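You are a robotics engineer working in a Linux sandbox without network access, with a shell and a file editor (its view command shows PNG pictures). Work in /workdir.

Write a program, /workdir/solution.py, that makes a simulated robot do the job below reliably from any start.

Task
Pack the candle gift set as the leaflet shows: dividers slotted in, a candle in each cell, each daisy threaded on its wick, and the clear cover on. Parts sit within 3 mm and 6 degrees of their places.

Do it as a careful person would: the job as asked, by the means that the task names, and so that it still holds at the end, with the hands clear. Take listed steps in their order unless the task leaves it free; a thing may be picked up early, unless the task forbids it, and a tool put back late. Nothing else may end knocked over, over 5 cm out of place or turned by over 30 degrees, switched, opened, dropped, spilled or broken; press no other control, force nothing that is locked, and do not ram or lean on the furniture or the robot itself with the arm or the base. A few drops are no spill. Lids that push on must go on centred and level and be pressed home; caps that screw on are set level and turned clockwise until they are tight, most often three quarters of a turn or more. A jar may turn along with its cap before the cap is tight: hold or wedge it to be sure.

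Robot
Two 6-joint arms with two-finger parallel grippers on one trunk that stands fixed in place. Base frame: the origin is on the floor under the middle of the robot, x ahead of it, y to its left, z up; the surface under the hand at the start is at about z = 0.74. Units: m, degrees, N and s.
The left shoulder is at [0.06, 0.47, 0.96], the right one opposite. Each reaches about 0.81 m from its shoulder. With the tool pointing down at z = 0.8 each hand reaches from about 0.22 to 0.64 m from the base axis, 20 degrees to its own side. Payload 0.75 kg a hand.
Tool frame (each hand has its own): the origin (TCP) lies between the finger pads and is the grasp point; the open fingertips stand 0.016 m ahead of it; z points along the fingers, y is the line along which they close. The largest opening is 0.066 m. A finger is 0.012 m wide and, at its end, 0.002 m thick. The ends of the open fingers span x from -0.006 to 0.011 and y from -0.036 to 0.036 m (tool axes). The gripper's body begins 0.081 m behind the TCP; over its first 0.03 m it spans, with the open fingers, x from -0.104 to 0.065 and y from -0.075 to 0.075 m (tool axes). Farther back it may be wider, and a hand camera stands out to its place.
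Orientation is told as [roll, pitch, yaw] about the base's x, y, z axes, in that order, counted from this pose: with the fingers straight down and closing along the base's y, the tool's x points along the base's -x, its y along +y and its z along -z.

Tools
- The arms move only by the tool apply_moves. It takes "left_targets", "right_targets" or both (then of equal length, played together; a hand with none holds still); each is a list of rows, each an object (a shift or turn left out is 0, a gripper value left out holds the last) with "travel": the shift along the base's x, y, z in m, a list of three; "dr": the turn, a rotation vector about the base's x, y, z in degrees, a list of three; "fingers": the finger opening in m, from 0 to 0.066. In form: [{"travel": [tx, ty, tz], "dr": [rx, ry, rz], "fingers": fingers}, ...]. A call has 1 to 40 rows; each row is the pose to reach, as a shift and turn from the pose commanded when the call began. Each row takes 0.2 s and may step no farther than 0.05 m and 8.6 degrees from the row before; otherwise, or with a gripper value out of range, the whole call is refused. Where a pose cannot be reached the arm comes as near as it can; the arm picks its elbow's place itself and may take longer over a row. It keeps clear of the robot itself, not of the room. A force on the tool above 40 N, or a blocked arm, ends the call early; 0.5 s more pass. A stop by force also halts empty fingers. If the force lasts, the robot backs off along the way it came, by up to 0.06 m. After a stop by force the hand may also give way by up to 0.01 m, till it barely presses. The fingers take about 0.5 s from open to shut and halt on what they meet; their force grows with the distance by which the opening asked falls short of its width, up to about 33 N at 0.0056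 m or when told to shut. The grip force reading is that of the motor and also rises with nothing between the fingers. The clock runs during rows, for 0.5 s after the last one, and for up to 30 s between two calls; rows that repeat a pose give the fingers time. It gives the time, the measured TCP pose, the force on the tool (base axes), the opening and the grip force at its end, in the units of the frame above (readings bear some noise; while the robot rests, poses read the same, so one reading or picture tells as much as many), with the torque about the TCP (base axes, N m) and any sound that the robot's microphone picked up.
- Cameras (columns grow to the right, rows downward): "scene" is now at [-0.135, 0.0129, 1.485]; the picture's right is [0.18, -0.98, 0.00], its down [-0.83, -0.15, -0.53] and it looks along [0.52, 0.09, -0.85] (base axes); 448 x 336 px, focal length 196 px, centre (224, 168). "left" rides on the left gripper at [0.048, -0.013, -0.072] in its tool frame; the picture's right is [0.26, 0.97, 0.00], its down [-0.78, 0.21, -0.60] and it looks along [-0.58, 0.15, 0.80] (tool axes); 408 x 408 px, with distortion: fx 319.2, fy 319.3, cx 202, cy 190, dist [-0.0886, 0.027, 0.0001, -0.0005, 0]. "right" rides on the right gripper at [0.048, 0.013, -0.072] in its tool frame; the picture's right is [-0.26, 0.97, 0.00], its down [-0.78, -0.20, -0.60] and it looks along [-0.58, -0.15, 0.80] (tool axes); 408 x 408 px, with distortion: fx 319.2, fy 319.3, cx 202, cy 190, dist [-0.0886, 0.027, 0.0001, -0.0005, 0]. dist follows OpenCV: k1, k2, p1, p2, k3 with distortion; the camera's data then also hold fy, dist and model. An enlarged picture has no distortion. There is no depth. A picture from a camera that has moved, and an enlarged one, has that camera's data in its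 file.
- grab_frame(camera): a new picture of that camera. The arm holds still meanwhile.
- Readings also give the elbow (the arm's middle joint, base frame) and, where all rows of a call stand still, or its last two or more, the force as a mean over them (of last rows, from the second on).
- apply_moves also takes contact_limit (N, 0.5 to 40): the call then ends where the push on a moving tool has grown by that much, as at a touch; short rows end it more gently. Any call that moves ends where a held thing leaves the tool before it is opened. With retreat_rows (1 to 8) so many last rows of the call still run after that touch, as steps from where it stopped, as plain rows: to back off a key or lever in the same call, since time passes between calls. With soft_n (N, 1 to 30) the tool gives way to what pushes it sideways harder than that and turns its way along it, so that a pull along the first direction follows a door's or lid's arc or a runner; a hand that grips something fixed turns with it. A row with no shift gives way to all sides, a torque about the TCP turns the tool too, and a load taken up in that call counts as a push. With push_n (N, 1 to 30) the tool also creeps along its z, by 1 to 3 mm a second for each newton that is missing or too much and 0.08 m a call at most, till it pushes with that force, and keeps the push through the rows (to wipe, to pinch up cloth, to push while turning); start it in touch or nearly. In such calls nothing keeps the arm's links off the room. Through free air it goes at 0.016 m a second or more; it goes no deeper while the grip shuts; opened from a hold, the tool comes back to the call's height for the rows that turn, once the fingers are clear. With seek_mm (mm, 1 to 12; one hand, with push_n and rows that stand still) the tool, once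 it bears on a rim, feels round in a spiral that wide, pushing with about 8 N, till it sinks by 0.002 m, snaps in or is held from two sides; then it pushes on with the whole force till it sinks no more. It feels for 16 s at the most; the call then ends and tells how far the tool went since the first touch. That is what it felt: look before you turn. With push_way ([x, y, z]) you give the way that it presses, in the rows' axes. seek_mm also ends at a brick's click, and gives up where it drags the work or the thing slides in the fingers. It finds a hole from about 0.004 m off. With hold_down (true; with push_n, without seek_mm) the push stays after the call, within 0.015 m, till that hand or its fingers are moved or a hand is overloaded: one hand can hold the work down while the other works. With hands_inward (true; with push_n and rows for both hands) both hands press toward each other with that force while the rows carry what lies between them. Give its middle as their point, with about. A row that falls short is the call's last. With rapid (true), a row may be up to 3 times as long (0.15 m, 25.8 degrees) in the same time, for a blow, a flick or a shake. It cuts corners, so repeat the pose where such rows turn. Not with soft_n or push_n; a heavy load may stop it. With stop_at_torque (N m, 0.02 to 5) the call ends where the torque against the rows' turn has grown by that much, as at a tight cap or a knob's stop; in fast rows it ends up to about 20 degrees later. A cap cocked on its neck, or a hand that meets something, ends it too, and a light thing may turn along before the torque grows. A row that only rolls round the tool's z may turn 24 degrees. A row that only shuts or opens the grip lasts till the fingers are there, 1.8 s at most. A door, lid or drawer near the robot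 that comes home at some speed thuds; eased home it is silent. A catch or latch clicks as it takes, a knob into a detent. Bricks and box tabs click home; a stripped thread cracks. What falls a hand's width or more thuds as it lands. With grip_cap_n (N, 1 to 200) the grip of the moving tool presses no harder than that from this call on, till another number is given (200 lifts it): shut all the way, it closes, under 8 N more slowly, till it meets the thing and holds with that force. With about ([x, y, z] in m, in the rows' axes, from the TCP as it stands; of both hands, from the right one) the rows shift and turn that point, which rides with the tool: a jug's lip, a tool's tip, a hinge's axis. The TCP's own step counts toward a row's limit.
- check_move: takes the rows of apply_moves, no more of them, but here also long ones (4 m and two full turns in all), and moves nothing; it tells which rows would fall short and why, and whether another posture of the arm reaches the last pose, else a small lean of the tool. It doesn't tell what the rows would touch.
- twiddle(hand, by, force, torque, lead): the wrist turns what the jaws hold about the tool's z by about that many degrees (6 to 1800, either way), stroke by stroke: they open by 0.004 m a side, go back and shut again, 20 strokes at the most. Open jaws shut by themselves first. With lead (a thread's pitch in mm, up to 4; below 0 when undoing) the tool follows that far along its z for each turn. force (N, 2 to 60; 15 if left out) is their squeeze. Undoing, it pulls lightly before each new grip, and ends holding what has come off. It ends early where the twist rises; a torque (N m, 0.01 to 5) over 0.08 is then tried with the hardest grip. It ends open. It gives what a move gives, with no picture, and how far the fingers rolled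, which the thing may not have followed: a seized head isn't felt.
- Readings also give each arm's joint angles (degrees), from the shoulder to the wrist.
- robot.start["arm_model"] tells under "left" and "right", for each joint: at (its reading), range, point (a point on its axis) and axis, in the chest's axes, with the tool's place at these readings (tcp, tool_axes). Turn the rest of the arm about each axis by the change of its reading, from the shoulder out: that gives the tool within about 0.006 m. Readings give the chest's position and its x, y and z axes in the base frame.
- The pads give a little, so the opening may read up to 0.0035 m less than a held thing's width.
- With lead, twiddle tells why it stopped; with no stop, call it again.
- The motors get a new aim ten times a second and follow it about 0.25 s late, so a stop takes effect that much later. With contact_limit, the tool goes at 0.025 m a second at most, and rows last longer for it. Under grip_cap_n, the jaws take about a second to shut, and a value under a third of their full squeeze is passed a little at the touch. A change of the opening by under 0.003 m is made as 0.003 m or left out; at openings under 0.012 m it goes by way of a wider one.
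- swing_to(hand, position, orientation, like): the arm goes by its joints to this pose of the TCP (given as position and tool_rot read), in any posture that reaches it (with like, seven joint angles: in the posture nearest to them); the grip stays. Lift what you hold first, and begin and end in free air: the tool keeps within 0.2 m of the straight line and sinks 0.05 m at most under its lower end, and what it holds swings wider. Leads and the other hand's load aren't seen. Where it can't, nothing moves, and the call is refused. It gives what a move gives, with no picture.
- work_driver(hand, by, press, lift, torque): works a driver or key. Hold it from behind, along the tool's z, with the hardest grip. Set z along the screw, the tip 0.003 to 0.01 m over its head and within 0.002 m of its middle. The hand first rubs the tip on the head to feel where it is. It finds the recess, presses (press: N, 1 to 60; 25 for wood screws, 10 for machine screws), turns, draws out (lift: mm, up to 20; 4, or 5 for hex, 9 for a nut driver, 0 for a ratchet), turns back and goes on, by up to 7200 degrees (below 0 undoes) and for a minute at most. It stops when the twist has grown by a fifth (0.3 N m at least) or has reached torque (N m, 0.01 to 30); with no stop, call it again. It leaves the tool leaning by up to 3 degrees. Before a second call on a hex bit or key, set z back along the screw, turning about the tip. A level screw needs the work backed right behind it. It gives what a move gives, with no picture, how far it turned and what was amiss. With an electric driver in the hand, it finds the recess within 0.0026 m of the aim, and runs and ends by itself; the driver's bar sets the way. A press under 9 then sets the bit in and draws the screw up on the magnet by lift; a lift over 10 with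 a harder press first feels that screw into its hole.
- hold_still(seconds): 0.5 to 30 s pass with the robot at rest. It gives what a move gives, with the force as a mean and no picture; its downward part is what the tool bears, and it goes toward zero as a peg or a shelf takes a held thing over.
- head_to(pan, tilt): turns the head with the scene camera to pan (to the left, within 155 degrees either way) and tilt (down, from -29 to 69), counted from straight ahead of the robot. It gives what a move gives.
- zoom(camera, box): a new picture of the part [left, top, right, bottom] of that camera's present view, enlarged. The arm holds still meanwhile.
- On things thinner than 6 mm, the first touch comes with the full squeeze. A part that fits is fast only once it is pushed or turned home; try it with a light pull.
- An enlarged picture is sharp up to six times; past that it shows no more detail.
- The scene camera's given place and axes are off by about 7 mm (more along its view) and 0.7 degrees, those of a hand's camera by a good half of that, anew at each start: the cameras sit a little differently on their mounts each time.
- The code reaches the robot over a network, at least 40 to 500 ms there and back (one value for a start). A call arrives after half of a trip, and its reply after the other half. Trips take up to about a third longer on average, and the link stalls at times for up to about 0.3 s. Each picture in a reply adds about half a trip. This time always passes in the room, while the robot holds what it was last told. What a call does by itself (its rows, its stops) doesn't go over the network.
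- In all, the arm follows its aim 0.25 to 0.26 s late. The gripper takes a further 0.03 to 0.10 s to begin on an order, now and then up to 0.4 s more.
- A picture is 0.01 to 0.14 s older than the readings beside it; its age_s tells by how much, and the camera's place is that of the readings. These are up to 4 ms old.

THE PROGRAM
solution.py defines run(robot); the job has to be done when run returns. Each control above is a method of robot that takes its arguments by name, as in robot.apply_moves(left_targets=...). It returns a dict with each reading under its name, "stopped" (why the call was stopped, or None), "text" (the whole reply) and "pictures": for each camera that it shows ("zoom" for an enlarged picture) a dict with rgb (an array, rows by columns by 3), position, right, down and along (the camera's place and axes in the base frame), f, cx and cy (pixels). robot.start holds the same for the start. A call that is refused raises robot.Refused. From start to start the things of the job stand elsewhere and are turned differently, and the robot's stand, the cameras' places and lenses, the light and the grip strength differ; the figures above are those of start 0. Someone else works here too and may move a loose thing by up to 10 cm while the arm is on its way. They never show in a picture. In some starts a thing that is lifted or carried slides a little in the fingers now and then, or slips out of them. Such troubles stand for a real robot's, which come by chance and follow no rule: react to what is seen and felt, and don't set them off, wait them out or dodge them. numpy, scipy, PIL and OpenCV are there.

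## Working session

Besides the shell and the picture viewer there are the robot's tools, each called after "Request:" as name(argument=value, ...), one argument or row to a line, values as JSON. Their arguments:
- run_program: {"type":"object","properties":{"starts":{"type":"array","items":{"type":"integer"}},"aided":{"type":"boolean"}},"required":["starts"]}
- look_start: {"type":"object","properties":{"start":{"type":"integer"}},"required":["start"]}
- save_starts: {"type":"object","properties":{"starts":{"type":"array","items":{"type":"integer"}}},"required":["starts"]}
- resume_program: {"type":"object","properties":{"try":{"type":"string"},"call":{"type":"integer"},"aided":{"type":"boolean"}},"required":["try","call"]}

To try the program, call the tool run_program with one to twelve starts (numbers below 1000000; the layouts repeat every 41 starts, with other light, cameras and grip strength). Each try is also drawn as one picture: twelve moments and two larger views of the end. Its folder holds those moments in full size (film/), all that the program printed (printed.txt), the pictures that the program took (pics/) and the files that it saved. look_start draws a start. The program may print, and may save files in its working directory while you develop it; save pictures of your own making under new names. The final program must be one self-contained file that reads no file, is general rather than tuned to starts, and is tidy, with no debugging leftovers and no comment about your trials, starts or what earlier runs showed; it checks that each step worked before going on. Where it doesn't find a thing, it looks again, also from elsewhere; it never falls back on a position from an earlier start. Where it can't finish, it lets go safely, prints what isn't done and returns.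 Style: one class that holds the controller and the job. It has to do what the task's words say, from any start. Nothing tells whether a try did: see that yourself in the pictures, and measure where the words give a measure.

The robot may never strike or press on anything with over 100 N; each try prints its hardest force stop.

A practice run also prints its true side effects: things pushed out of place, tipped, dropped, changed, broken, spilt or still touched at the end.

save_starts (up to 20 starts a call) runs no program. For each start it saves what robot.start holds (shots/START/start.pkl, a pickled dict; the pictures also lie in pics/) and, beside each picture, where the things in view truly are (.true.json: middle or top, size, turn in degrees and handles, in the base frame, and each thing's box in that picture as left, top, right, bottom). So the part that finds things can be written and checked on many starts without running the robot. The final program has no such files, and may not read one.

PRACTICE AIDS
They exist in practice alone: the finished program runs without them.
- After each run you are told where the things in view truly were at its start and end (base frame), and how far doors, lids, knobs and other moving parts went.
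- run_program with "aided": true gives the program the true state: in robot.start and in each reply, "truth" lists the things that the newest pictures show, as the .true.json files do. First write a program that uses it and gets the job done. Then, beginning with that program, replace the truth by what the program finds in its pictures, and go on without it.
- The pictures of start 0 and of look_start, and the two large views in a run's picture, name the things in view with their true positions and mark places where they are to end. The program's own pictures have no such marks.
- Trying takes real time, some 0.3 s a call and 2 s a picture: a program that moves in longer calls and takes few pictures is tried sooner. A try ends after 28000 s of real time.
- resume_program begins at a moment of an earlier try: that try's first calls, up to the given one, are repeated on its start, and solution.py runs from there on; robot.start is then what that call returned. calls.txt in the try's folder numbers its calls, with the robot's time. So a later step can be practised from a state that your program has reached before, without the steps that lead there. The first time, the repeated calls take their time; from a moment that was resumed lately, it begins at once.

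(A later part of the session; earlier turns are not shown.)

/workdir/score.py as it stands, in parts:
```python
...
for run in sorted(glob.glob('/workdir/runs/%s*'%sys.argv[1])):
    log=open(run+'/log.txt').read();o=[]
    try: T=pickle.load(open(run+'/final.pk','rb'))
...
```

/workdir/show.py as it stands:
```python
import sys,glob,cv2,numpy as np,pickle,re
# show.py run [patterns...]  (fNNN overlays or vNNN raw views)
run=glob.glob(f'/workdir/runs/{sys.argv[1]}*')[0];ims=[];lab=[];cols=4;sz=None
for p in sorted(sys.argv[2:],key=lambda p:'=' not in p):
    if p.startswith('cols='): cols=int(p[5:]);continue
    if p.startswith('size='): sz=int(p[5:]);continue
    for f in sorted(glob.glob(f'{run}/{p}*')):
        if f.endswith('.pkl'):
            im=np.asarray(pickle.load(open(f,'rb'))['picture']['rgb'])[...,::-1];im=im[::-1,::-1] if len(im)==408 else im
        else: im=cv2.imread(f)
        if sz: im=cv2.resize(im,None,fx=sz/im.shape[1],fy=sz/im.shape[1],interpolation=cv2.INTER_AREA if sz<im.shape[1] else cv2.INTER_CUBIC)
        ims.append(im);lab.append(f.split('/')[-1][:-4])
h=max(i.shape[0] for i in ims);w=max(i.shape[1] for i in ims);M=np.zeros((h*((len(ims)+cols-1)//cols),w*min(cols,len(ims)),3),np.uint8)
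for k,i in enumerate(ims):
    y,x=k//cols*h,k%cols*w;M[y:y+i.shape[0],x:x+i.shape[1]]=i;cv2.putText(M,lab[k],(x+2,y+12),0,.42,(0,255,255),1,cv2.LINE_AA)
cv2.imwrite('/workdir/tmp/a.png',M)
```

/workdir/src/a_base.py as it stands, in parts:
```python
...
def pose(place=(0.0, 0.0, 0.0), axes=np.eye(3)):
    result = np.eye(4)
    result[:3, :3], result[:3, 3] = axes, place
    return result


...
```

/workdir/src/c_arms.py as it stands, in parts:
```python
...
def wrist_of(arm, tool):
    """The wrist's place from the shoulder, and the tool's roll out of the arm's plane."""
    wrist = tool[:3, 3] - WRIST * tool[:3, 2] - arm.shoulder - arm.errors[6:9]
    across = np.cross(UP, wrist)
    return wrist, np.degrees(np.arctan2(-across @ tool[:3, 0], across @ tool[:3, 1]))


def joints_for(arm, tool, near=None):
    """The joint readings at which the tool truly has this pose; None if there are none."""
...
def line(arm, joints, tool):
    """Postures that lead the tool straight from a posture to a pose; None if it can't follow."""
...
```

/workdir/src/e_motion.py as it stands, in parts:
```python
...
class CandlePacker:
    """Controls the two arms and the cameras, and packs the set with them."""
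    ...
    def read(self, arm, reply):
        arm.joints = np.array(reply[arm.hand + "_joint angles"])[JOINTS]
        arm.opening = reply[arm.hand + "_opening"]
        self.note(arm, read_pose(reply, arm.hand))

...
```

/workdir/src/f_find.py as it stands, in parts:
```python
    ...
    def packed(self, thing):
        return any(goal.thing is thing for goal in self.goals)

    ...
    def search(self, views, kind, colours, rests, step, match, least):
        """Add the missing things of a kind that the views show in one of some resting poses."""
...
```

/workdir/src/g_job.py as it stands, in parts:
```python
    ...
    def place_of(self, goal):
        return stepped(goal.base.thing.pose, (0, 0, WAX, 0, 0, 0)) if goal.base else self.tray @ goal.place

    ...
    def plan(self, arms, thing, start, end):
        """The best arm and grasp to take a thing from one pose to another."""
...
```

```bash
cd /workdir; cat > lg.py <<'E'
import sys,re,glob
# lg.py RUN from_call [to_call] : the log without misses and survey tries
run=glob.glob(f'/workdir/runs/{sys.argv[1]}*')[0];a=int(sys.argv[2]);b=int(sys.argv[3]) if len(sys.argv)>3 and sys.argv[3].isdigit() else 9999
brief='b' in sys.argv[3:];c=0;skip=False
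for l in open(run+'/log.txt'):
    m=re.match(r'--- c(\d+)',l)
    if m: c=int(m[1])
    if not a<=c<=b or (' miss ' in l and 'm' not in sys.argv[3:]): continue
    if l.startswith('  try'): skip=True;continue
    if skip and 'locate' in l: skip=False;continue
    if brief and not re.search('---|plan|FAILED|STOP|LOST|confirm|inspect|Stopped|Error',l): continue
    l=re.sub(r'\s+',' ',l.strip()).replace('[ ','[').replace(' ]',']')
    if 'STOP' in l: l=l.split(';')[0]
    print(l[:330],end=' ' if brief and not re.search('FAILED|confirm',l) else '\n')
E
python3 lg.py 032_start19 167 330; python3 lg.py 032_start19 330 b | cut -c1-200 | head -12
```

```text
--- c167 t252
plan candle ivory right direct [-40. -187. -0.] 0
v092 locate 0.78 154 [-0.46 -0.14 -0.05] [0.04 -0.03 -0.35]
c170 t272 right at grasp [2.29 2. 15.85] [0.94 -1.11 0.1] lean 28 open 60.0 0.0 [-4.6, -4.1, 1.9]
FAILED candle ivory 0
v093 tray 0.87 1075 [0. 0.06 -0.59] [-0.08 0.03 -0.02]
surveyed t279 co.ri(-77, 349) ca.iv(-107, -366) ca.li(-207, -201) ca.iv(24, -365) ca.iv(-40, -187) ca.iv(98, -393) ca.li(25, -92) ca.iv(-79, -304) da.pi(-180, -296) da.pi(-191, 174) da.te(-212, -73) da.te(10, 225) da.or(-195, -150) da.or(-116, 215) ca.iv(109, -283)T51 lack 0 0 0
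--- c183 t279
plan candle ivory left direct [-40. -187. -0.] 0
v102 locate 0.81 157 [-0.3 0.08 0.61] [-0.11 -0.08 -0.34]
c186 t298 left at grasp [0.84 -1.54 -2.4] [0.02 0.21 0.21] lean 35 open 60.0 0.0 [-7.4, 10.2, 2.1]
c187 t300 left gripped [0.32 -2.24 -2.11] [0.01 0.41 -0.21] lean 35 open 40.5 33.1 [-6.9, 10.3, 1.6]
c188 t301 left lifted [0.84 -3.24 -10.08] [0.34 0.81 -0.14] lean 35 open 40.5 33.1 [1.9, -1.4, -4.9]
c189 t304 left hover [0.41 -0.99 -3.33] [0.11 0.43 -0.02] lean 35 open 40.5 33.1 [1.0, -0.2, 1.3]
v103 tray 0.77 87 [-0.63 -0.23 -0.39] [-0.08 0.15 0.18]
v103 held 0.68 75 [0.28 -0.62 0.81] [-0.05 0.08 -0.81]
c193 t311 left gate [0.78 -0.57 -1.04] [0.22 0.39 0.26] lean 35 open 40.5 32.7 [1.0, -0.4, 2.5]
v104 held 0.49 55 [0.78 -0.64 -0.18] [-0.28 -0.25 0.26]
lined [0.9 -0.7 -1.7 -0. 0.2 0.4]
c195 t312 left sunk [0.75 -1.31 1.46] [0. -0. 0.] lean 34 open 40.5 33.3 [0.2, 0.3, 2.1]
seated [0.8 -1.3 1.5 -0.1 0.1 -0.]
v105 tray 0.81 126 [0.57 -0.03 -0.28] [-0.12 0.23 -0.18]
v105 locate 0.82 72 [-0.15 -0.65 0.66] [0.19 -0.03 -0.08]
confirm True [-0.1 -0.6 0.7 0.2 -0. -0.1]
--- c199 t316
plan candle ivory right direct [-79. -304. -0.] 0
v106 locate 0.00 0 [1.07 -3.73 -0.23] [-0.05 0.05 -9.36]
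v107 locate 0.10 14 [-0.01 68.87 0.31] [0.01 -0.02 -11.17]
FAILED candle ivory 0
v108 tray 0.85 1002 [0.01 0.24 -0.58] [-0.1 0.01 -0.]
surveyed t327 co.ri(-76, 350) ca.iv(-107, -366) ca.li(-207, -201) ca.iv(24, -365) ca.iv(98, -393) ca.li(25, -92) da.pi(-180, -296) da.pi(-191, 174) da.te(-212, -73) da.te(10, 225) da.or(-195, -150) da.or(-116, 215) ca.iv(109, -283)T51 ca.iv(-131, -278)T79 lack 0 0 0
--- c213 t327
plan candle ivory right relay [24. -365. 0.] 0
v117 locate 0.90 182 [-1.12 -0.51 -0.53] [0.03 -0.05 -0.03]
c216 t346 right at grasp [2.67 2.36 16.69] [0.08 -1.35 -0.02] lean 8 open 60.0 0.0 [-4.7, -0.9, 1.7]
FAILED candle ivory 0
v118 tray 0.85 999 [0.02 -0.07 -0.59] [-0.09 0.01 0.01]
surveyed t352 co.ri(-76, 349) ca.iv(-107, -366) ca.li(-207, -201) ca.iv(24, -365) ca.iv(98, -393) ca.li(25, -92) da.pi(-180, -296) da.pi(-191, 174) da.te(-212, -73) da.te(10, 225) da.or(-195, -150) da.or(-116, 215) ca.iv(110, -284)T50 ca.iv(-131, -278)T79 lack 0 0 0
--- c229 t352
plan candle ivory right direct [24. -365. 0.] 0
v127 locate 0.72 135 [-1.03 -0.28 -0.64] [0.04 -0.07 -0.18]
c232 t372 right at grasp [2.19 2.26 16.38] [1.37 -0.79 -0.05] lean 45 open 60.0 0.1 [-4.5, -1.5, 2.7]
FAILED candle ivory 0
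v128 tray 0.85 1005 [0.06 0.08 -0.6] [-0.09 0.01 -0.01]
surveyed t378 co.ri(-77, 349) ca.iv(-107, -366) ca.li(-207, -201) ca.iv(24, -365) ca.iv(98, -393) ca.li(25, -92) da.pi(-180, -296) da.pi(-191, 174) da.te(-212, -73) da.te(10, 225) da.or(-195, -150) da.or(-116, 215) ca.iv(109, -284)T51 ca.iv(-131, -278)T80 lack 0 0 0
--- c245 t378
plan candle ivory right relay [24. -365. 0.] 0
v137 locate 0.91 184 [-1.11 -0.56 -0.17] [0.03 -0.06 -0.04]
c248 t398 right at grasp [4.93 4.52 18.97] [0.45 -2.07 -0.05] lean 8 open 60.0 0.1 [-0.1, 0.2, 2.3]
FAILED candle ivory 0
v138 tray 0.85 1000 [-0.08 -0.06 -0.58] [-0.09 0.01 0.02]
surveyed t405 co.ri(-76, 350) ca.iv(-107, -366) ca.li(-207, -201) ca.iv(24, -365) ca.iv(98, -393) ca.li(25, -92) da.pi(-180, -296) da.pi(-191, 174) da.te(-212, -73) da.te(10, 225) da.or(-195, -150) da.or(-116, 215) ca.iv(115, -285)T44 ca.iv(-131, -278)T79 lack 0 0 0
--- c261 t405
plan candle lilac left direct [25. -92. 5.] 0
v147 locate 0.80 156 [-0.34 0.01 0.64] [-0.06 -0.06 0.16]
c264 t424 left at grasp [1.04 0.13 -1.34] [0. 0.5 0.08] lean 28 open 60.0 0.1 [-8.2, 7.7, 1.8]
c265 t426 left gripped [1.89 -2.06 -0.86] [-0.02 0.03 0.18] lean 28 open 40.6 33.1 [1.1, -0.5, 2.3]
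c266 t427 left lifted [3.71 -4.46 -1.27] [-0.07 0.27 0.33] lean 28 open 40.6 32.9 [12.0, -10.7, -2.7]
c267 t431 left hover [-0.76 -2.1 -1.61] [0.01 0.39 0.02] lean 28 open 40.6 33.3 [1.0, -1.2, 2.0]
v148 tray 0.84 258 [-0.51 -0.13 -0.06] [0.03 0.11 -0.05]
v148 held 0.61 74 [1.29 -1.4 0.27] [-0.24 -0.1 0.26]
c270 t436 left gate [0.44 -0.07 -1.41] [-0.08 0.44 0.02] lean 28 open 40.6 32.9 [0.2, 0.3, 1.5]
v149 held 0.55 68 [0.17 -0.24 -0.14] [-0.09 0.02 0.18]
lined [-0.1 -0.3 -1.9 -0. 0.5 0.1]
c272 t437 left sunk [-0.21 -0.85 0.96] [0. -0. -0.] lean 27 open 40.6 32.5 [0.9, -0.1, 1.7]
seated [-0.4 -0.8 1. -0.1 0.6 0.]
v150 tray 0.78 409 [-0.17 0. -0.04] [0.05 0.07 0.04]
v150 locate 0.75 69 [-0.67 0.11 -0.17] [0.07 -0.03 -0.9]
confirm True [-0.6 0.3 -0.2 0.1 -0. -0.9]
--- c276 t441
plan candle lilac right direct [-207. -201. -0.] 0
v151 locate 0.88 176 [-0.22 0.4 0.21] [0.06 -0.06 0.41]
c280 t450 right at grasp [2.24 2.74 16.2] [0.37 -1.6 -0.1] lean 28 open 60.0 0.0 [-2.5, -3.4, 3.0]
FAILED candle lilac 1
v152 tray 0.87 999 [0.66 0.2 -0.6] [-0.09 0.03 0.]
surveyed t457 co.ri(-76, 349) ca.iv(-107, -366) ca.li(-207, -201) ca.iv(24, -365) ca.iv(98, -393) da.pi(-180, -296) da.pi(-191, 174) da.te(-212, -73) da.te(10, 225) da.or(-195, -150) da.or(-116, 215) ca.iv(109, -284)T50 ca.iv(-131, -278)T79 lack 0 0 0
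--- c293 t457
plan candle ivory right direct [24. -365. 0.] 0
v161 locate 0.88 176 [-1.16 -0.61 -0.51] [-0. -0.01 -0.12]
c296 t474 right at grasp [1.56 1.79 15.56] [0.32 -1.46 0.23] lean 22 open 60.0 0.1 [-5.4, -1.7, 1.1]
FAILED candle ivory 1
v162 tray 0.87 1011 [0.01 -0.08 -0.61] [-0.08 0.04 0.03]
surveyed t480 co.ri(-76, 349) ca.iv(-107, -366) ca.li(-207, -201) ca.iv(24, -365) ca.iv(98, -393) da.pi(-180, -296) da.pi(-191, 174) da.te(-212, -73) da.te(10, 225) da.or(-195, -150) da.or(-116, 215) ca.iv(109, -283)T50 ca.iv(-131, -278)T79 lack 0 0 0
--- c309 t480
plan candle ivory right direct [24. -365. 0.] 0
v171 locate 0.88 176 [-0.88 -0.5 -0.56] [0.04 0.02 -0.13]
c312 t497 right at grasp [2.51 2.04 15.59] [-0.62 -1.5 0.09] lean 28 open 60.0 0.1 [-5.1, -2.3, 2.1]
FAILED candle ivory 1
v172 tray 0.87 1013 [0.06 0.09 -0.63] [-0.08 0.03 -0.02]
surveyed t504 co.ri(-76, 349) ca.iv(-107, -366) ca.li(-207, -201) ca.iv(24, -365) ca.iv(98, -393) da.pi(-180, -296) da.pi(-191, 174) da.te(-212, -73) da.te(10, 225) da.or(-195, -150) da.or(-116, 215) ca.iv(109, -283)T50 ca.iv(-131, -278)T79 lack 0 0 0
--- c325 t504
plan candle ivory right relay [24. -365. 0.] 0
v181 locate 0.89 179 [-0.94 -0.5 -0.42] [0.02 -0.06 -0.08]
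c328 t522 right at grasp [3. 1.97 16.39] [0.02 -1.45 0.07] lean 8 open 60.0 0.1 [0.9, 0.4, 2.4]
FAILED candle ivory 1
v182 tray 0.87 1006 [-0.05 -0.1 -0.62] [-0.08 0.04 0.01]
surveyed t528 co.ri(-76, 349) ca.iv(-107, -366) ca.li(-207, -201) ca.iv(24, -365) ca.iv(98, -393) da.pi(-180, -296) da.pi(-191, 174) da.te(-212, -73) da.te(10, 225) da.or(-195, -150) da.or(-116, 215) ca.iv(111, -284)T48 ca.iv(-131, -278)T79 lack 0 0 0
--- c341 t528 plan candle ivory right direct [24. -365. 0.] 0 FAILED candle ivory 1
--- c357 t552 plan candle ivory right relay [24. -365. 0.] 0 FAILED candle ivory 1
--- c373 t577 plan candle lilac right direct [-207. -201. -0.] 0 FAILED candle lilac 2
--- c389 t603 plan candle ivory right direct [-107. -366. 0.] 0 FAILED candle ivory 2
--- c405 t629 plan candle ivory right direct [-107. -366. 0.] 0 FAILED candle ivory 2
--- c421 t655 plan candle ivory right relay [-107. -366. 0.] 0 FAILED candle ivory 2
--- c437 t679 plan candle ivory right direct [-107. -366. 0.] 0 FAILED candle ivory 2
--- c453 t707 plan candle ivory right relay [-107. -366. 0.] 0 FAILED candle ivory 2
--- c469 t732 plan candle lilac right direct [-207. -201. -0.] 0 FAILED candle lilac 3
--- c485 t758 plan candle ivory right direct [-107. -366. 0.] 0 FAILED candle ivory 3
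--- c501 t783 plan candle ivory right direct [-107. -366. 0.] 0 FAILED candle ivory 3
--- c517 t811 plan candle ivory right relay [-107. -366. 0.] 0 FAILED candle ivory 3
```

```bash
cd /workdir; python3 lg.py 032_start0 100 b | cut -c1-250;  python3 lg.py 032_start17 100 b | cut -c1-350
```

```text
--- c102 t196 plan short divider card left direct [-148. 155. 0.] 0 confirm True [0.2 0.1 0.2 -0.1 -0. 0.1]
--- c130 t252 plan short divider card left direct [-148. -155. -0.] 0 confirm True [0.5 -0.8 0.1 -0.1 -0. 0.]
--- c155 t301 plan candle lilac right direct [4. -276. -0.] 0 FAILED candle lilac 0
--- c169 t317 plan candle ivory right direct [-28. -179. -0.] 0 confirm True [-0.9 0.1 0. -0. -0. -0.1]
--- c186 t363 plan candle ivory right direct [59. -198. -0.] 0 confirm True [-3.1 -0.3 0.6 -0.1 0.1 -0.2]
FAILED candle ivory 0
--- c214 t406 plan candle ivory left direct [30. -33. 5.] 0 confirm True [0.2 0.3 0.3 0. 0. -0.2]
--- c229 t446 plan candle ivory left direct [-199. -90. 0.] 0 confirm True [1.2 -0. 0.3 0. -0.1 -0.1]
--- c244 t475 plan candle ivory right relay [92. -283. -0.] 0 --- c258 t506 plan candle ivory left direct [-195. -76. 0.] 0 confirm True [0.5 1.3 0.3 0. -0.1 0.]
--- c274 t539 plan candle ivory right relay [64. -384. 0.] 0 --- c288 t570 plan candle ivory left direct [-196. -75. 0.] 1 confirm True [-0.5 0.9 0.7 0. -0.1 0.1]
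--- c304 t603 plan candle lilac right relay [-79. -259. 0.] 0 --- c318 t631 plan candle lilac left direct [-197. -77. -0.] 1 confirm True [-0.1 -0.6 -0.2 -0. -0. -0.6]
--- c336 t669 plan candle lilac right direct [-149. -322. 0.] 0 FAILED candle lilac 1
--- c362 t706 plan candle ivory right direct [-89. -382. 0.] 0 confirm True [0.3 1.6 0.5 0.1 -0.1 1.7]
--- c377 t748 plan candle lilac right direct [-146. -323. 0.] 0 confirm True [-0.4 -0.6 0.2 0. -0. 0.3]
--- c391 t775 plan daisy orange right direct [-209. -259. -0.] 0 confirm True [-0.6 -0.5 -0.2 -0. 0. -0.]
--- c405 t802 plan daisy pink left direct [-216. 44. -0.] 4 confirm True [-0.4 0. -0.7 0. 0. -0.]
--- c421 t834 plan daisy teal left direct [-184. 146. -0.] 0 confirm True [0.4 0.3 -0.5 -0. -0. 0.]
--- c437 t866 plan daisy teal left direct [-115. 199. -0.] 0 FAILED daisy teal 0
--- c462 t899 plan daisy pink left direct [9. 232. -0.] 0 confirm True [-0.1 -0. -0.3 -0. -0. 0.]
--- c476 t934 plan daisy orange left direct [-39. 181. -0.] 0 confirm True [0.4 0. -0.3 0. -0. -0.]
--- c493 t967 plan daisy teal left direct [-114. 199. -0.] 0 FAILED daisy teal 1
--- c518 t1000 plan daisy teal left direct [-112. 196. -0.] 0 FAILED daisy teal 2
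--- c543 t1041 plan daisy teal left direct [-109. 194. -0.] 0 FAILED daisy teal 3
--- c568 t1082 plan daisy teal left direct [-107. 193. -0.] 0 FAILED daisy teal 4
--- c117 t199 plan short divider card left direct [-148. 155. 0.] 0 confirm True [-0. -0.2 0.3 -0.2 -0. 0.]
--- c140 t235 plan short divider card left direct [-148. -155. -0.] 0 confirm True [0.5 -0.8 0.1 -0.1 -0. 0.]
--- c167 t282 plan candle lilac right direct [-41. -234. -0.] 0 confirm True [0.1 -0.5 0.1 -0.1 0. 0.1]
--- c183 t313 plan candle ivory right direct [65. -200. 0.] 0 confirm True [-2. 0.3 0.1 -0.1 0.1 1.6]
--- c197 t336 plan candle ivory right direct [97. -298. -0.] 0 confirm True [0.4 -2. -0.1 -0.2 0.1 2.4]
--- c216 t373 plan candle ivory right direct [-204. -276. -0.] 0 confirm True [-0.1 -0.6 0.1 -0. 0.1 -0.1]
--- c233 t405 plan candle ivory right relay [-106. -362. -0.] 0 --- c246 t430 plan candle ivory left direct [-196. -90. 0.] 0 confirm True [-0. 2.2 0.2 0.1 -0. -0.9]
--- c261 t456 plan candle ivory right relay [-1. -413. 5.] 83 --- c275 t488 plan candle ivory left direct [-196. -89. 1.] 0 STOP call 281 stopped in row 4 (left hand): the held thing left the tool c281 t502 left LOST [0. 0. 0.] [0. -0. -0.] lean 28 open 1.4 30.0 [0.6, 0.3, 0.8] FAILED candle ivory 0
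STOP call 282 stopped in row 6 (left hand): the held thing left the tool 
```

```bash
cd /workdir; python3 lg.py 032_start17 261; ls runs/032_start17 | tail -30 | tr '\n' ' '; ls runs/032_start17/film; cat runs/032_start17/printed.txt | tail -5; python3 lg.py 032_start0 155 168;python3 lg.py 032_start0 186 213; python3 lg.py 032_start0 336 361 m;  python3 lg.py 032_start0 437 461 m
```

```text
--- c261 t456
plan candle ivory right relay [-1. -413. 5.] 83
v114 locate 0.70 182 [-1.06 -0.48 -2.5] [-3.01 -1.49 -1.87]
c265 t469 right at grasp [-0.72 0.24 -0.07] [0.06 0.05 0.18] lean 35 open 59.7 0.2 [1.7, -0.4, 1.9]
c266 t470 right gripped [-0.72 0.33 -0.17] [0.06 0.13 0.14] lean 35 open 42.0 30.5 [0.0, -0.7, 4.5]
c267 t472 right lifted [-2.03 0.41 -3.13] [0.2 0.33 0.06] lean 35 open 42.0 30.0 [3.4, -0.5, -4.7]
c268 t479 right hover [-1.14 0.76 -0.57] [0. 0.18 0.04] lean 45 open 42.0 29.8 [0.5, 1.5, 2.0]
v115 heldw 0.61 59 [-2.14 0.09 -0.84] [0.23 2.31 0.7]
c270 t482 right gate [-1.22 0.87 -1.39] [-0.17 0.22 -0.02] lean 45 open 42.0 29.8 [-2.8, -3.6, 1.4]
v116 held 0.64 62 [-0.14 -0.16 0.04] [-0.03 0.13 -0.13]
lined [1.1 -0.6 -1.4 0.1 -0.4 -0.]
c272 t484 right sunk [-1.19 0.8 1.13] [-0. -0. -0.] lean 45 open 42.0 30.2 [-2.7, -4.3, 0.8]
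seated [0.9 -1.1 1.1 0.1 -0.4 -0.]
--- c275 t488
plan candle ivory left direct [-196. -89. 1.] 0
v117 locate 0.82 160 [-0.24 -0.48 -0.49] [0.09 -0.22 0.07]
c279 t499 left at grasp [-1.09 1.44 -2.28] [0.53 0.45 0.1] lean 28 open 59.7 0.1 [-2.8, 5.5, 2.5]
c280 t500 left gripped [-0.64 -0.76 -1.73] [0.03 0.13 -0.] lean 28 open 41.2 29.8 [-1.6, 1.8, 2.0]
STOP call 281 stopped in row 4 (left hand): the held thing left the tool
c281 t502 left lifted [-0.72 -0.62 -3.86] [0.21 0.21 0.04] lean 28 open 1.4 30.0 [0.6, 0.3, 0.8]
c281 t502 left LOST [0. 0. 0.] [0. -0. -0.] lean 28 open 1.4 30.0 [0.6, 0.3, 0.8]
FAILED candle ivory 0
STOP call 282 stopped in row 6 (left hand): the held thing left the tool
v118 tray 0.44 463 [0.5 -0.02 -0.33] [-0.01 -0.06 -0.15]
v119 tray 0.11 141 [-55.89 125.08 -0.02] [-0.01 0.02 -4.34]
v120 tray 0.44 464 [0.55 -0.02 -0.39] [-0.03 -0.05 -0.17]
END t511
v093_right.pkl v094_right.pkl v095_right.pkl v096_right.pkl v097_right.pkl v098_right.pkl v099_right.pkl v100_right.pkl v101_right.pkl v102_right.pkl v103_right.pkl v104_right.pkl v105_right.pkl v106_right.pkl v107_right.pkl v108_right.pkl v109_right.pkl v110_left.pkl v111_left.pkl v112_left.pkl v113_left.pkl v114_right.pkl v115_right.pkl v116_right.pkl v117_left.pkl v118_scene.pkl v119_scene.pkl v120_scene.pkl v121_scene.pkl v122_scene.pkl 00_0s.png
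01_21s.png
02_52s.png
03_74s.png
04_110s.png
05_141s.png
06_182s.png
07_230s.png
08_289s.png
09_341s.png
10_424s.png
11_512s.png
Stopped: the tray was not found
Not packed: ivory candle, ivory candle, lilac candle, orange daisy, pink
t511 cpu 93 tries [0, 0, 0, 0, 0, 0, 0, 0, 0, 1, 0, 0, 0, 0, 0, 0, 0, 0, 0]
--- c155 t301
plan candle lilac right direct [4. -276. -0.] 0
v082 locate 0.10 20 [0.99 6.57 -0.04] [0.05 -0.04 -26.22]
v083 locate 0.11 17 [7.15 33.49 1.31] [0.05 -0.17 -2.59]
FAILED candle lilac 0
v084 tray 0.86 1120 [-0.32 0.1 -0.35] [-0.03 0.05 -0.09]
surveyed t317 co.ri(-91, 393) ca.iv(92, -283) ca.iv(-199, -90) ca.iv(59, -198) ca.li(-149, -322) ca.iv(-89, -382) ca.iv(64, -384) ca.iv(-28, -179) ca.li(-79, -259) da.pi(-216, 44) da.te(-184, 146) da.pi(9, 231) da.te(-115, 199) da.or(-209, -259) da.or(-39, 181) lack 0 0 0
--- c186 t363
plan candle ivory right direct [59. -198. -0.] 0
v097 locate 0.81 150 [-0.6 -0.31 0.29] [0.07 -0.05 0.21]
c189 t371 right at grasp [-0.59 -0.87 -2.15] [-0.26 0.24 -0.03] lean 35 open 60.0 0.0 [-5.9, -3.5, 1.7]
c190 t373 right gripped [0.02 -0.19 -1.75] [-0.34 0.21 0.1] lean 35 open 40.9 32.9 [-5.0, -3.2, 1.0]
c191 t375 right lifted [-1.28 -1.19 -6.31] [-0.52 0.56 0.13] lean 35 open 40.9 33.1 [0.1, 0.7, -5.1]
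c192 t379 right hover [-1.11 0.68 -3.61] [-0.36 0.15 0.18] lean 35 open 39.7 29.1 [-9.5, -9.0, -1.5]
v098 tray 0.89 191 [0.22 0.2 0.31] [0.04 0.19 -0.28]
v098 held 0.59 66 [1.81 2.14 4.14] [2.4 -1.95 0.58]
c198 t393 right gate [0.4 -1.18 -4.43] [-0.44 0.35 0.22] lean 31 open 39.7 28.6 [2.1, 3.9, 1.5]
v099 held 0.54 62 [-0.03 0.23 -0.02] [0.17 0.09 -0.32]
lined [-0.8 -0.8 -4.7 0.2 0.5 -0.2]
c200 t395 right sunk [-0.36 -1.94 0.2] [0. 0. -0.] lean 31 open 39.7 28.8 [-7.1, -6.7, 2.5]
seated [-1.6 -1.1 0.2 0.1 0.7 0.]
v100 tray 0.88 219 [0.28 -0.02 0.08] [0.1 0.23 0.1]
v100 locate 0.85 78 [-1.93 -2.48 0.59] [-0.12 0.03 -0.24]
confirm True [-3.1 -0.3 0.6 -0.1 0.1 -0.2]
FAILED candle ivory 0
v101 tray 0.86 1017 [0.04 -0.02 -0.3] [-0.03 0.03 0.1]
surveyed t406 co.ri(-90, 393) ca.iv(92, -283) ca.iv(-199, -90) ca.li(-149, -322) ca.iv(-89, -382) ca.iv(64, -384) ca.iv(30, -33) ca.li(-79, -259) da.pi(-216, 44) da.te(-184, 146) da.pi(9, 231) da.te(-115, 199) da.or(-209, -259) da.or(-39, 181) lack 0 0 0
--- c336 t669
plan candle lilac right direct [-149. -322. 0.] 0
v139 locate 0.90 179 [-0.26 0.17 -0.24] [0.01 -0.04 -0.01]
c340 t680 right at grasp [0.34 0.14 -0.71] [-0.15 0.29 0.09] lean 22 open 60.0 0.1 [-2.7, -2.5, 1.9]
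c341 t682 right gripped [1.9 0.41 -0.06] [-0.08 -0.13 -0.31] lean 22 open 40.9 33.0 [-1.8, -1.9, 0.5]
c342 t684 right lifted [2.62 1.32 -1.6] [0.08 -0.11 -0.33] lean 22 open 40.9 33.1 [0.7, -0.4, -5.4]
v140 tray 0.85 821 [0.12 0.6 -0.36] [-0.02 0.03 0.07]
c345 t692 right hover [0.68 -0.87 -1.04] [-0.41 0.29 0.35] lean 22 open 40.9 33.3 [0.3, 0.9, 2.1]
v141 held 0.73 99 [1.38 0.62 0.29] [0. -0.39 -0.3]
miss [-0.86 0.45 0.09] [-0.24 0.01 -0.26]
c347 t696 right gate [0.96 0.41 -0.09] [-0.24 0.01 -0.26] lean 22 open 40.9 32.7 [0.3, 1.4, 1.9]
v142 held 0.73 98 [0.13 -0.01 -0.05] [-0.09 -0.07 -0.12]
lined [0.9 -0.1 -0.1 -0.3 0.1 -0.4]
c349 t698 right sunk [0.87 -0.3 -0.05] [0. 0. -0.] lean 22 open 40.9 32.7 [1.1, 0.9, 1.4]
seated [0.8 -0.5 -0.1 -0.4 0.1 0.]
FAILED candle lilac 1
v143 tray 0.85 813 [-0.02 0.01 -0.33] [-0.02 0.04 0.]
surveyed t706 co.ri(-91, 393) ca.iv(-89, -382) ca.li(-146, -323) da.pi(-216, 44) da.te(-184, 146) da.pi(9, 232) da.te(-115, 199) da.or(-209, -259) da.or(-39, 181) lack 0 0 0
--- c437 t866
plan daisy teal left direct [-115. 199. -0.] 0
v172 locate 1.00 98 [-0.02 -0.11 0.52] [0. -0.01 -0.]
c440 t874 left at grasp [1.6 -0.77 1.04] [-0.14 0.04 -0.02] lean 8 open 37.7 0.1 [-3.2, 1.5, 2.0]
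c441 t876 left gripped [3.16 -0.46 1.03] [-0. -0.2 0.] lean 8 open 25.8 12.7 [0.4, 0.4, 1.0]
c442 t878 left lifted [4.5 -1.21 1.2] [-0.14 -0.35 0.11] lean 8 open 25.8 12.4 [0.1, 0.4, -4.3]
v173 tray 0.83 731 [0.27 0.01 -0.19] [-0.05 -0.04 0.08]
c445 t885 left hover [0.72 -0.97 -0.21] [0.1 0.15 -0.26] lean 8 open 25.8 12.6 [0.4, 0.0, 2.6]
v174 held 0.96 96 [1.48 -0.72 -0.33] [-0.26 -0.35 -0.01]
miss [0.07 0.46 -0.3] [0.06 0.25 0.08]
c447 t888 left gate [-0.19 -0.4 0.29] [0.06 0.25 0.08] lean 8 open 25.8 12.2 [0.4, -0.8, 1.3]
v175 held 1.00 100 [0.17 -0.06 -0.25] [0.04 0.05 -0.]
lined [-0.1 -0.4 0. 0.1 0.3 0.1]
c449 t891 left sunk [0.25 -0.46 0.5] [0. -0. 0.] lean 8 open 25.8 12.1 [0.2, 0.6, 2.0]
seated [0.4 -0.4 0.5 0.1 0.3 -0.]
FAILED daisy teal 0
v176 tray 0.85 737 [0.01 0.06 -0.16] [-0.03 -0.04 0.01]
surveyed t899 co.ri(-91, 393) da.te(-114, 199) da.pi(9, 232) da.or(-39, 181) lack 0 0 0
```

```bash
cd /workdir; cat > an20.py <<'E'
import sys,glob,re
for run in sorted(glob.glob('/workdir/runs/%s*'%sys.argv[1])):
    txt=open(run+'/log.txt').read()
    for blk in txt.split('--- ')[1:]:
        if 'plan '+sys.argv[2] not in blk or 'confirm' not in blk: continue
        g=lambda p:(re.findall(p,blk) or [''])[-1]
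        c=lambda s:re.sub(r'\s+',' ',s).strip()
        print(run[-2:],blk.split()[0],g(r'plan \w+ \w+ (\w)'),g(r'gate .* lean (\d+)'),'op',g(r'gripped.*open (\S+)'),g(r'sunk.*open (\S+)'),'| lined',c(g(r'lined \[(.*)\]')),'| seated',c(g(r'seated \[(.*)\]')),'| conf',c(g(r'confirm \w+ \[(.*)\]')),'F',g(r'sunk.*(\[.*\])'))
E
python3 an20.py 032 candle
```

```text
t0 c169 r 27 op 40.9 40.9 | lined -0.3 0.3 0.5 -0.3 0.3 0.2 | seated -0.2 0.5 -0. -0.3 0.4 0. | conf -0.9 0.1 0. -0. -0. -0.1 F [-2.2, -1.7, 2.8]
t0 c186 r 31 op 40.9 39.7 | lined -0.8 -0.8 -4.7 0.2 0.5 -0.2 | seated -1.6 -1.1 0.2 0.1 0.7 0. | conf -3.1 -0.3 0.6 -0.1 0.1 -0.2 F [-7.1, -6.7, 2.5]
t0 c214 l 27 op 40.9 40.9 | lined 0.4 0.8 -0. 0.7 -0.1 0.2 | seated 0.4 0.3 0.3 0.7 -0.1 0. | conf 0.2 0.3 0.3 0. 0. -0.2 F [0.7, -0.5, 1.7]
t0 c229 l 28 op 40.9 40.9 | lined 0.7 -0.4 -1.7 0.6 -0.1 -0.2 | seated 1.3 -0.3 0.4 0.5 -0.1 0. | conf 1.2 -0. 0.3 0. -0.1 -0.1 F [0.8, -0.5, 2.4]
t0 c258 l 28 op 41.2 41.2 | lined -0.6 1. -0.9 0.3 -0.6 -0.2 | seated -0.1 0.4 0.2 0.2 -0.5 0. | conf 0.5 1.3 0.3 0. -0.1 0. F [0.2, -0.2, 2.6]
t0 c288 l 28 op 41.2 41.2 | lined -0.7 0. 0. 0. -0.3 -0.1 | seated -0.6 0.1 0.6 -0. -0.2 0. | conf -0.5 0.9 0.7 0. -0.1 0.1 F [-0.1, 0.2, 3.0]
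t0 c318 l 28 op 41.5 41.5 | lined 0. -0.3 -0.5 0.4 -0.3 0.6 | seated -0. -0.5 -0.1 0.4 -0.2 0. | conf -0.1 -0.6 -0.2 -0. -0. -0.6 F [-0.3, 0.0, 2.4]
t0 c362 r 43 op 41.2 40.9 | lined -0.1 -0.5 -0.7 -0.2 -0.3 0. | seated 0.7 -1.3 -1. -0.3 -0.5 -0. | conf 0.3 1.6 0.5 0.1 -0.1 1.7 F [-2.2, -2.1, 1.0]
t0 c377 r 28 op 41.5 41.5 | lined -0.5 -0.5 -2.1 -0.3 0.4 0.1 | seated -0.3 -0.2 0.9 -0.2 0.2 -0. | conf -0.4 -0.6 0.2 0. -0. 0.3 F [0.6, 1.6, 2.6]
17 c167 r 29 op 41.2 41.2 | lined -0.4 -0.3 -1.5 -0.2 0.3 0. | seated 0.1 -0.1 0.8 -0.2 0.3 0. | conf 0.1 -0.5 0.1 -0.1 0. 0.1 F [1.1, 0.7, 1.7]
17 c183 r 28 op 41.2 41.2 | lined -1.3 0.5 -2.4 0.1 0.4 0.1 | seated -1.1 0.6 1.1 0.1 0.3 0. | conf -2. 0.3 0.1 -0.1 0.1 1.6 F [1.2, 1.3, 1.5]
17 c197 r 46 op 41.8 41.8 | lined 0.4 -1.1 -0.1 -0.7 -0.1 0.6 | seated 0.3 -1.8 0.3 -1. 0. 0. | conf 0.4 -2. -0.1 -0.2 0.1 2.4 F [-6.6, -7.3, 4.0]
17 c216 r 28 op 41.8 41.8 | lined 0.3 -0.5 -1. -0.2 0.5 0.1 | seated 0.7 -0.4 2. -0.2 0.5 0. | conf -0.1 -0.6 0.1 -0. 0.1 -0.1 F [0.7, 1.6, 2.6]
17 c246 l 28 op 41.8 41.8 | lined 0. 1.1 -1.6 0.4 -0.3 -0.2 | seated -0.2 1.2 0.3 0.5 -0.2 0. | conf -0. 2.2 0.2 0.1 -0. -0.9 F [-0.3, -0.6, 2.4]
19 c183 l 35 op 40.5 40.5 | lined 0.9 -0.7 -1.7 -0. 0.2 0.4 | seated 0.8 -1.3 1.5 -0.1 0.1 -0. | conf -0.1 -0.6 0.7 0.2 -0. -0.1 F [0.2, 0.3, 2.1]
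19 c261 l 28 op 40.6 40.6 | lined -0.1 -0.3 -1.9 -0. 0.5 0.1 | seated -0.4 -0.8 1. -0.1 0.6 0. | conf -0.6 0.3 -0.2 0.1 -0. -0.9 F [0.9, -0.1, 1.7]
t6 c164 l 28 op 41.4 41.1 | lined -0.4 0.2 -0.6 0.6 -0.1 0.3 | seated -0.3 0.9 1.1 0.5 -0.3 0. | conf 0.9 -0.1 0.3 0. 0. 1.8 F [0.7, -0.7, 4.0]
t6 c178 r 35 op 41.1 41.7 | lined -0. -0.5 -0.8 -0.1 0.3 0. | seated 0.5 -0.4 0.2 -0. 0.3 0. | conf -0.9 -0.5 0.3 -0. 0.1 0.2 F [0.2, 1.0, 1.8]
t6 c194 l 45 op 41.4 41.4 | lined 0.3 -0.1 -1.3 0.3 0.1 -0.1 | seated -0.1 0.3 1. 0.2 0. 0. | conf -0.6 -0.1 0.2 0.2 0. -0.5 F [1.4, 0.0, 0.8]
t6 c210 l 22 op 40.5 40.5 | lined 1.4 -0.9 -0.6 -0. 0.5 0.1 | seated 0.8 -0.4 0.4 -0.1 0.4 -0. | conf 0.5 -0.5 0.8 0. -0. 0.3 F [1.2, -0.6, 2.9]
t6 c226 l 45 op 41.1 41.1 | lined -0.1 -0.5 -0.5 -0.2 0.5 0.3 | seated -1.1 -0.5 0.5 -0.3 0.5 0. | conf -1.2 -0.6 0.5 0.1 -0.1 -0.6 F [-1.3, 0.4, 3.3]
t6 c254 l 22 op 40.8 40.8 | lined 1.1 0.8 -0.6 0.7 -0.5 0.1 | seated 1.4 1.2 0.2 0.7 -0.5 0. | conf 1.2 1.7 0.8 -0. -0.1 -0. F [-0.1, -0.4, 2.3]
t6 c285 l 1 op 40.5 40.5 | lined -0.2 1.1 -0.8 0.3 -0.1 -0.3 | seated 0.5 -0.1 1.7 0.1 -0.2 0. | conf -0.5 0.9 1.2 0. -0. 0.5 F [1.3, -1.3, 1.3]
t6 c315 l 22 op 40.8 40.8 | lined 0.4 0. -0.9 -0. -0. -0.5 | seated 0.1 0. 0.4 -0.1 0. 0. | conf 0.3 -0.1 0. 0. -0.1 0.2 F [-0.7, -0.1, 3.3]
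```

```bash
cd /workdir; python3 show.py 032_start19 v098 v106 v107 v109 cols=4 size=330; python3 lg.py 032_start6 400 | tail -32
```

```text
--- c430 t656
plan daisy orange left direct [-221. 147. -4.] 37
v165 locate 1.00 108 [-3.84 -1.13 4.84] [2.63 2.17 1.66]
v166 locate 1.00 94 [-1.14 0.19 0.25] [0.2 1.56 0.18]
c435 t668 left at grasp [-8.59 -2.63 23.28] [-0.71 -0.42 -0.55] lean 25 open 38.1 0.1 [-3.0, 2.7, 1.6]
FAILED daisy orange 1
v167 tray 0.87 668 [0.03 0.02 -0.18] [-0. -0.04 0.01]
surveyed t675 co.ri(-79, 391) da.or(-221, 147)T36 lack 0 0 0
--- c448 t675
plan daisy orange left direct [-221. 147. -4.] 37
v176 locate 1.00 108 [-4.01 -1.24 4.76] [2.62 2.59 0.37]
v177 locate 1.00 97 [-1.26 0.25 0.48] [0.75 1.18 0.68]
c453 t688 left at grasp [-8.35 -2.18 23.38] [-0.58 -0.34 -0.46] lean 25 open 38.4 0.0 [-2.7, 3.0, 3.6]
FAILED daisy orange 2
v178 tray 0.87 668 [0.06 0. -0.18] [-0.01 -0.04 -0.01]
surveyed t694 co.ri(-79, 391) da.or(-221, 147)T36 lack 0 0 0
--- c466 t694
plan daisy orange left direct [-221. 147. -4.] 37
v187 locate 1.00 108 [-4.18 -1.19 4.94] [0.76 2.46 3.19]
v188 locate 1.00 95 [-0.78 0.35 0.2] [0.7 1.6 0.6]
c471 t706 left at grasp [-8.92 -2.02 22.91] [-0.72 -0.54 -0.58] lean 24 open 39.3 0.2 [-3.2, 2.7, 1.8]
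FAILED daisy orange 3
v189 tray 0.87 673 [-0.05 0. -0.23] [-0. -0.02 0.]
surveyed t712 co.ri(-78, 391) da.or(-221, 147)T36 lack 0 0 0
--- c484 t712
plan daisy orange left direct [-221. 147. -4.] 37
v198 locate 1.00 108 [-3.73 -0.77 4.4] [3.44 2.54 4.86]
c487 t723 left at grasp [-8.44 -3.3 22.01] [-0.92 -0.6 -0.28] lean 20 open 38.1 0.1 [-1.9, 2.8, 2.1]
FAILED daisy orange 4
v199 tray 0.87 668 [0. 0.03 -0.17] [-0. -0.04 0.]
surveyed t729 co.ri(-79, 391) da.or(-221, 147)T36 lack 0 0 0
END t729
```

View /workdir/tmp/a.png

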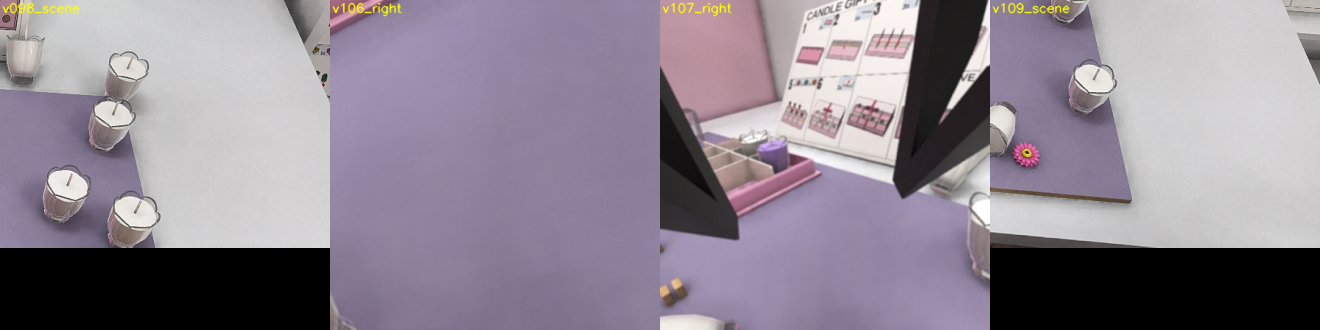

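```bash
cd /workdir; sed -n '432,437p' runs/032_start6/calls.txt | cut -c1-600; cat > tmp/t.py <<'E'
exec(open('load.py').read())
d=pickle.load(open('runs/032_start6/state0430.pk','rb'))
s=CandlePacker.__new__(CandlePacker);s.__dict__.update(d)
arm=s.left;print(arm.limits.T, arm.errors)
v=pickle.load(open('runs/032_start6/v166_left.pkl','rb'));print(v['joints'],v['tool'])
th=[t for t in s.things if t.kind=='daisy' and not s.packed(t)][0];g=[g for g in s.goals if not g.thing][0]
p=s.plan(s.arms,th,th.pose,s.place_of(g));tool=th.pose@p.grasp;j=joints_for(arm,tool);print(j,tool,wrist_of(arm,tool))
print(line(arm,v['joints'],tool))
E
python3 tmp/t.py; python3 show.py 032_start6 'f*_v165_*' 'f*_v166_*' cols=2 size=400
```

```text
432 663.7 s zoom
433 665.7 s apply_moves
434 665.7 s zoom
435 668.4 s apply_moves
436 669.3 s apply_moves
437 670.7 s apply_moves
[[-175. -104.    2. -175. -105. -175.]
 [ 175.   70.  178.  175.  126.  175.]] [-0.11 -0.1  -0.42  2.16  2.44 -4.91 -0.    0.02 -0.   -0.18  0.12  0.44  0.   -0.   -0.    0.1   0.01  0.03]
[ 59.92  -6.05 153.17 -51.58  30.38  75.55] [[-0.78  0.45  0.44  0.24]
 [ 0.52  0.85  0.06  0.33]
 [-0.34  0.28 -0.9   0.83]
 [ 0.    0.    0.    1.  ]]
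[ 48.08  15.05 147.14 -65.93  18.81  82.84] [[-0.82  0.46  0.33  0.28]
 [ 0.52  0.85  0.11  0.34]
 [-0.23  0.26 -0.94  0.76]
 [ 0.    0.    0.    1.  ]] (array([ 0.15, -0.17, -0.01]), np.float64(16.10220532745912))
[[ 59.92  -6.05 153.17 -51.58  30.38  75.55]
 [ 57.23  -1.78 152.48 -54.31  27.31  76.84]
 [ 54.71   2.5  151.53 -57.27  24.62  78.37]
 [ 52.35   6.76 150.31 -60.32  22.32  80.  ]
 [ 50.14  10.96 148.84 -63.27  20.39  81.56]
 [ 48.08  15.05 147.14 -65.93  18.81  82.84]]
```

View /workdir/tmp/a.png

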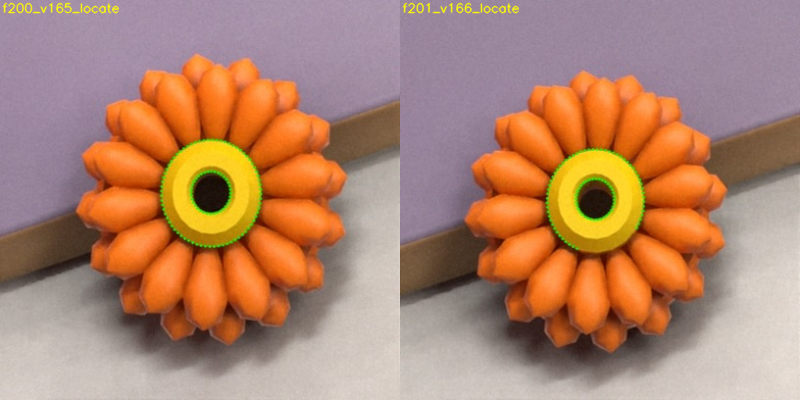

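```bash
cd /workdir; cat > solution.py <<'E'
import numpy as np
def run(robot):
    s=robot.start
    r=robot.hold_still(seconds=0.5);print(r['left_position'],r['left_tool_rot'],r['left_joint angles'])
    rows=[dict(travel=(np.array([0.033,0.007,-0.06])*k/5).tolist()) for k in range(1,6)]
    c=robot.check_move(left_targets=rows);print({k:v for k,v in c.items() if k!='text'} if len(c)<8 else list(c));print(c['text'][:900])
    r=robot.apply_moves(left_targets=rows);print(r['text'][:700])
    r=robot.apply_moves(left_targets=[dict(travel=[0,0,0.04]),dict(travel=[0.03,0,0.07]),dict(travel=[0.06,0,0.1])])
    for k in range(2):
        t=r['time_s'];p=r['left_position'];print(p,r['left_tool_rot'],r['left_joint angles'])
        r=robot.swing_to(hand='left',position=p,orientation=r['left_tool_rot'],like=r['left_joint angles']);print(r['time_s']-t,r['left_position'],r['left_tool_rot'],r['left_joint angles'],r['text'][:200])
E
```

```text
(no output)
```

Request:
resume_program(
  try="032_start6",
  call=434,
  aided=true,
)

```text
start 6: the program ran to its end; ended at 671 s after 6 calls; force stops 0; side effects: none; picture: runs/033_start6/film.png
truly, at the start (base frame, m): long divider middle [0.406, 0.18, 0.766], turned -90.0 degrees; short divider middle [0.365, 0.335, 0.766], turned -90.0 degrees; short divider middle [0.365, 0.18, 0.766], turned -90.0 degrees; short divider middle [0.365, 0.025, 0.766], turned -90.0 degrees; ivory tulip candle middle [0.567, -0.036, 0.783], turned 87.0 degrees; orange wax daisy middle [0.288, 0.327, 0.751], turned 93.0 degrees; ivory tulip candle middle [0.503, -0.096, 0.783], turned -165.0 degrees; teal wax daisy middle [0.411, 0.389, 0.753], turned 176.0 degrees; ivory tulip candle middle [0.638, -0.249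, 0.759], turned -148.0 degrees; pink wax daisy middle [0.331, -0.041, 0.753], turned -25.0 degrees; lilac tulip candle middle [0.404, -0.195, 0.783], turned -2.0 degrees; lilac tulip candle middle [0.406, -0.111, 0.783], turned -51.0 degrees; ivory tulip candle middle [0.605, -0.109, 0.783], turned 147.0 degrees; pink wax daisy middle [0.305, 0.192, 0.753], turned -54.0 degrees; ivory tulip candle middle [0.41, -0.033, 0.783], turned -68.0 degrees; teal wax daisy middle [0.337, -0.124, 0.753], turned 131.0 degrees
truly, at the end (base frame, m): long divider middle [0.513, 0.18, 0.771], turned -90.0 degrees; short divider middle [0.513, 0.242, 0.771], turned 0.0 degrees; short divider middle [0.512, 0.118, 0.771], turned 0.0 degrees; short divider middle [0.513, 0.18, 0.771], turned 0.0 degrees; ivory tulip candle middle [0.543, 0.149, 0.788], turned 74.0 degrees; orange wax daisy middle [0.288, 0.327, 0.751], turned 93.0 degrees; ivory tulip candle middle [0.543, 0.21, 0.788], turned -166.0 degrees; teal wax daisy middle [0.482, 0.149, 0.807], turned 72.0 degrees; ivory tulip candle middle [0.543, 0.273, 0.788], turned 105.0 degrees; pink wax daisy middle [0.482, 0.212, 0.807], turned 20.0 degrees; lilac tulip candle middle [0.482, 0.273, 0.788], turned 29.0 degrees; lilac tulip candle middle [0.544, 0.087, 0.788], turned -28.0 degrees; ivory tulip candle middle [0.481, 0.212, 0.788], turned -165.0 degrees; pink wax daisy middle [0.543, 0.149, 0.807], turned -57.0 degrees; ivory tulip candle middle [0.483, 0.148, 0.788], turned -60.0 degrees; teal wax daisy middle [0.543, 0.209, 0.807], turned 160.0 degrees
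 0.043, 0.069], 'yaw': 29.0, 'tilt': 0, 'foot_top_z': [0.754, 0.823]}, {'name': 'lilac tulip candle', 'centre': [0.544, 0.087, 0.788], 'size': [0.044, 0.043, 0.069], 'yaw': -28.0, 'tilt': 0, 'foot_top_z': [0.754, 0.823]}, {'name': 'ivory tulip candle', 'centre': [0.481, 0.212, 0.788], 'size': [0.044, 0.043, 0.069], 'yaw': -165.0, 'tilt': 0, 'foot_top_z': [0.754, 0.823]}, {'name': 'pink wax daisy', 'centre': [0.543, 0.149, 0.807], 'size': [0.027, 0.027, 0.009], 'yaw': -57.0, 'tilt': 0, 'foot_top_z': [0.803, 0.812]}, {'name': 'ivory tulip candle', 'centre': [0.483, 0.148, 0.788], 'size': [0.044, 0.043, 0.069], 'yaw': -60.0, 'tilt': 0, 'foot_top_z': [0.754, 0.823]}, {'name': 'teal wax daisy', 'centre': [0.543, 0.209, 0.807], 'size': [0.027, 0.027, 0.009], 'yaw': 160.0, 'tilt': 0, 'foot_top_z': [0.803, 0.812]}], 'pictures': {}}
left hand would fall short: row 4 (row 4: the arm would meet the robot's body; short by 0.006 m and 0.0 degrees; another posture of the arm reaches the last pose)
time_s: 668.2
left_position: [0.2652, 0.3173, 0.7876]
left_tool_rot: [15.0, -21.7, -32.3]
left_wrist_force: [-2.3, 2.8, 0.6]
left_moment: [0.14, -0.11, 0.09]
left_opening: 0.066
left_grip_force: 0.0
left_joint angles: [53.5, 7.3, 0.0, 153.3, -78.8, 22.2, 99.1]
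left_elbow: [0.1179, 0.3919, 1.2502]
left hand out of reach, approached as far as the arm can: row 4 (row 4: the arm would meet the robot's body; short by 0.004 m and 0.0 degrees)
right_position: [0.3382, -0.4841, 1.1022]
right_tool_rot: [-2.7, -0.7, 72.1]
right_wrist_force: [0.1, 0.1, 0.5]
right_moment: [0.02, 0.02, 0.01]
right_opening: 0.066
right_grip_force: 0.1
right_joint angles: [-2.9, -16.6, 0.0, 99.4, 0.0, 94.4, -75.1]
right_el
[0.3217, 0.3166, 0.8799] [15.0, -20.8, -32.8] [42.3, -7.7, 0.0, 140.8, -34.2, 33.7, 38.8]
0.8000000000000682 [0.3217, 0.3164, 0.8797] [14.8, -20.7, -32.6] [42.2, -7.6, 0.0, 140.7, -33.9, 33.7, 38.7] time_s: 670.2
left_position: [0.3217, 0.3164, 0.8797]
left_tool_rot: [14.8, -20.7, -32.6]
left_wrist_force: [-0.3, -0.1, 1.9]
left_moment: [-0.02, -0.04, -0.06]
left_opening: 0.066
left_grip_force: 0.
[0.3217, 0.3164, 0.8797] [14.8, -20.7, -32.6] [42.2, -7.6, 0.0, 140.7, -33.9, 33.7, 38.7]
0.6999999999999318 [0.3213, 0.3166, 0.8791] [14.8, -20.6, -32.6] [42.2, -7.6, 0.0, 140.7, -33.9, 33.7, 38.6] time_s: 670.9
left_position: [0.3213, 0.3166, 0.8791]
left_tool_rot: [14.8, -20.6, -32.6]
left_wrist_force: [-0.5, -0.7, 2.0]
left_moment: [-0.01, 0.0, -0.03]
left_opening: 0.066
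left_grip_force: 0.1
```

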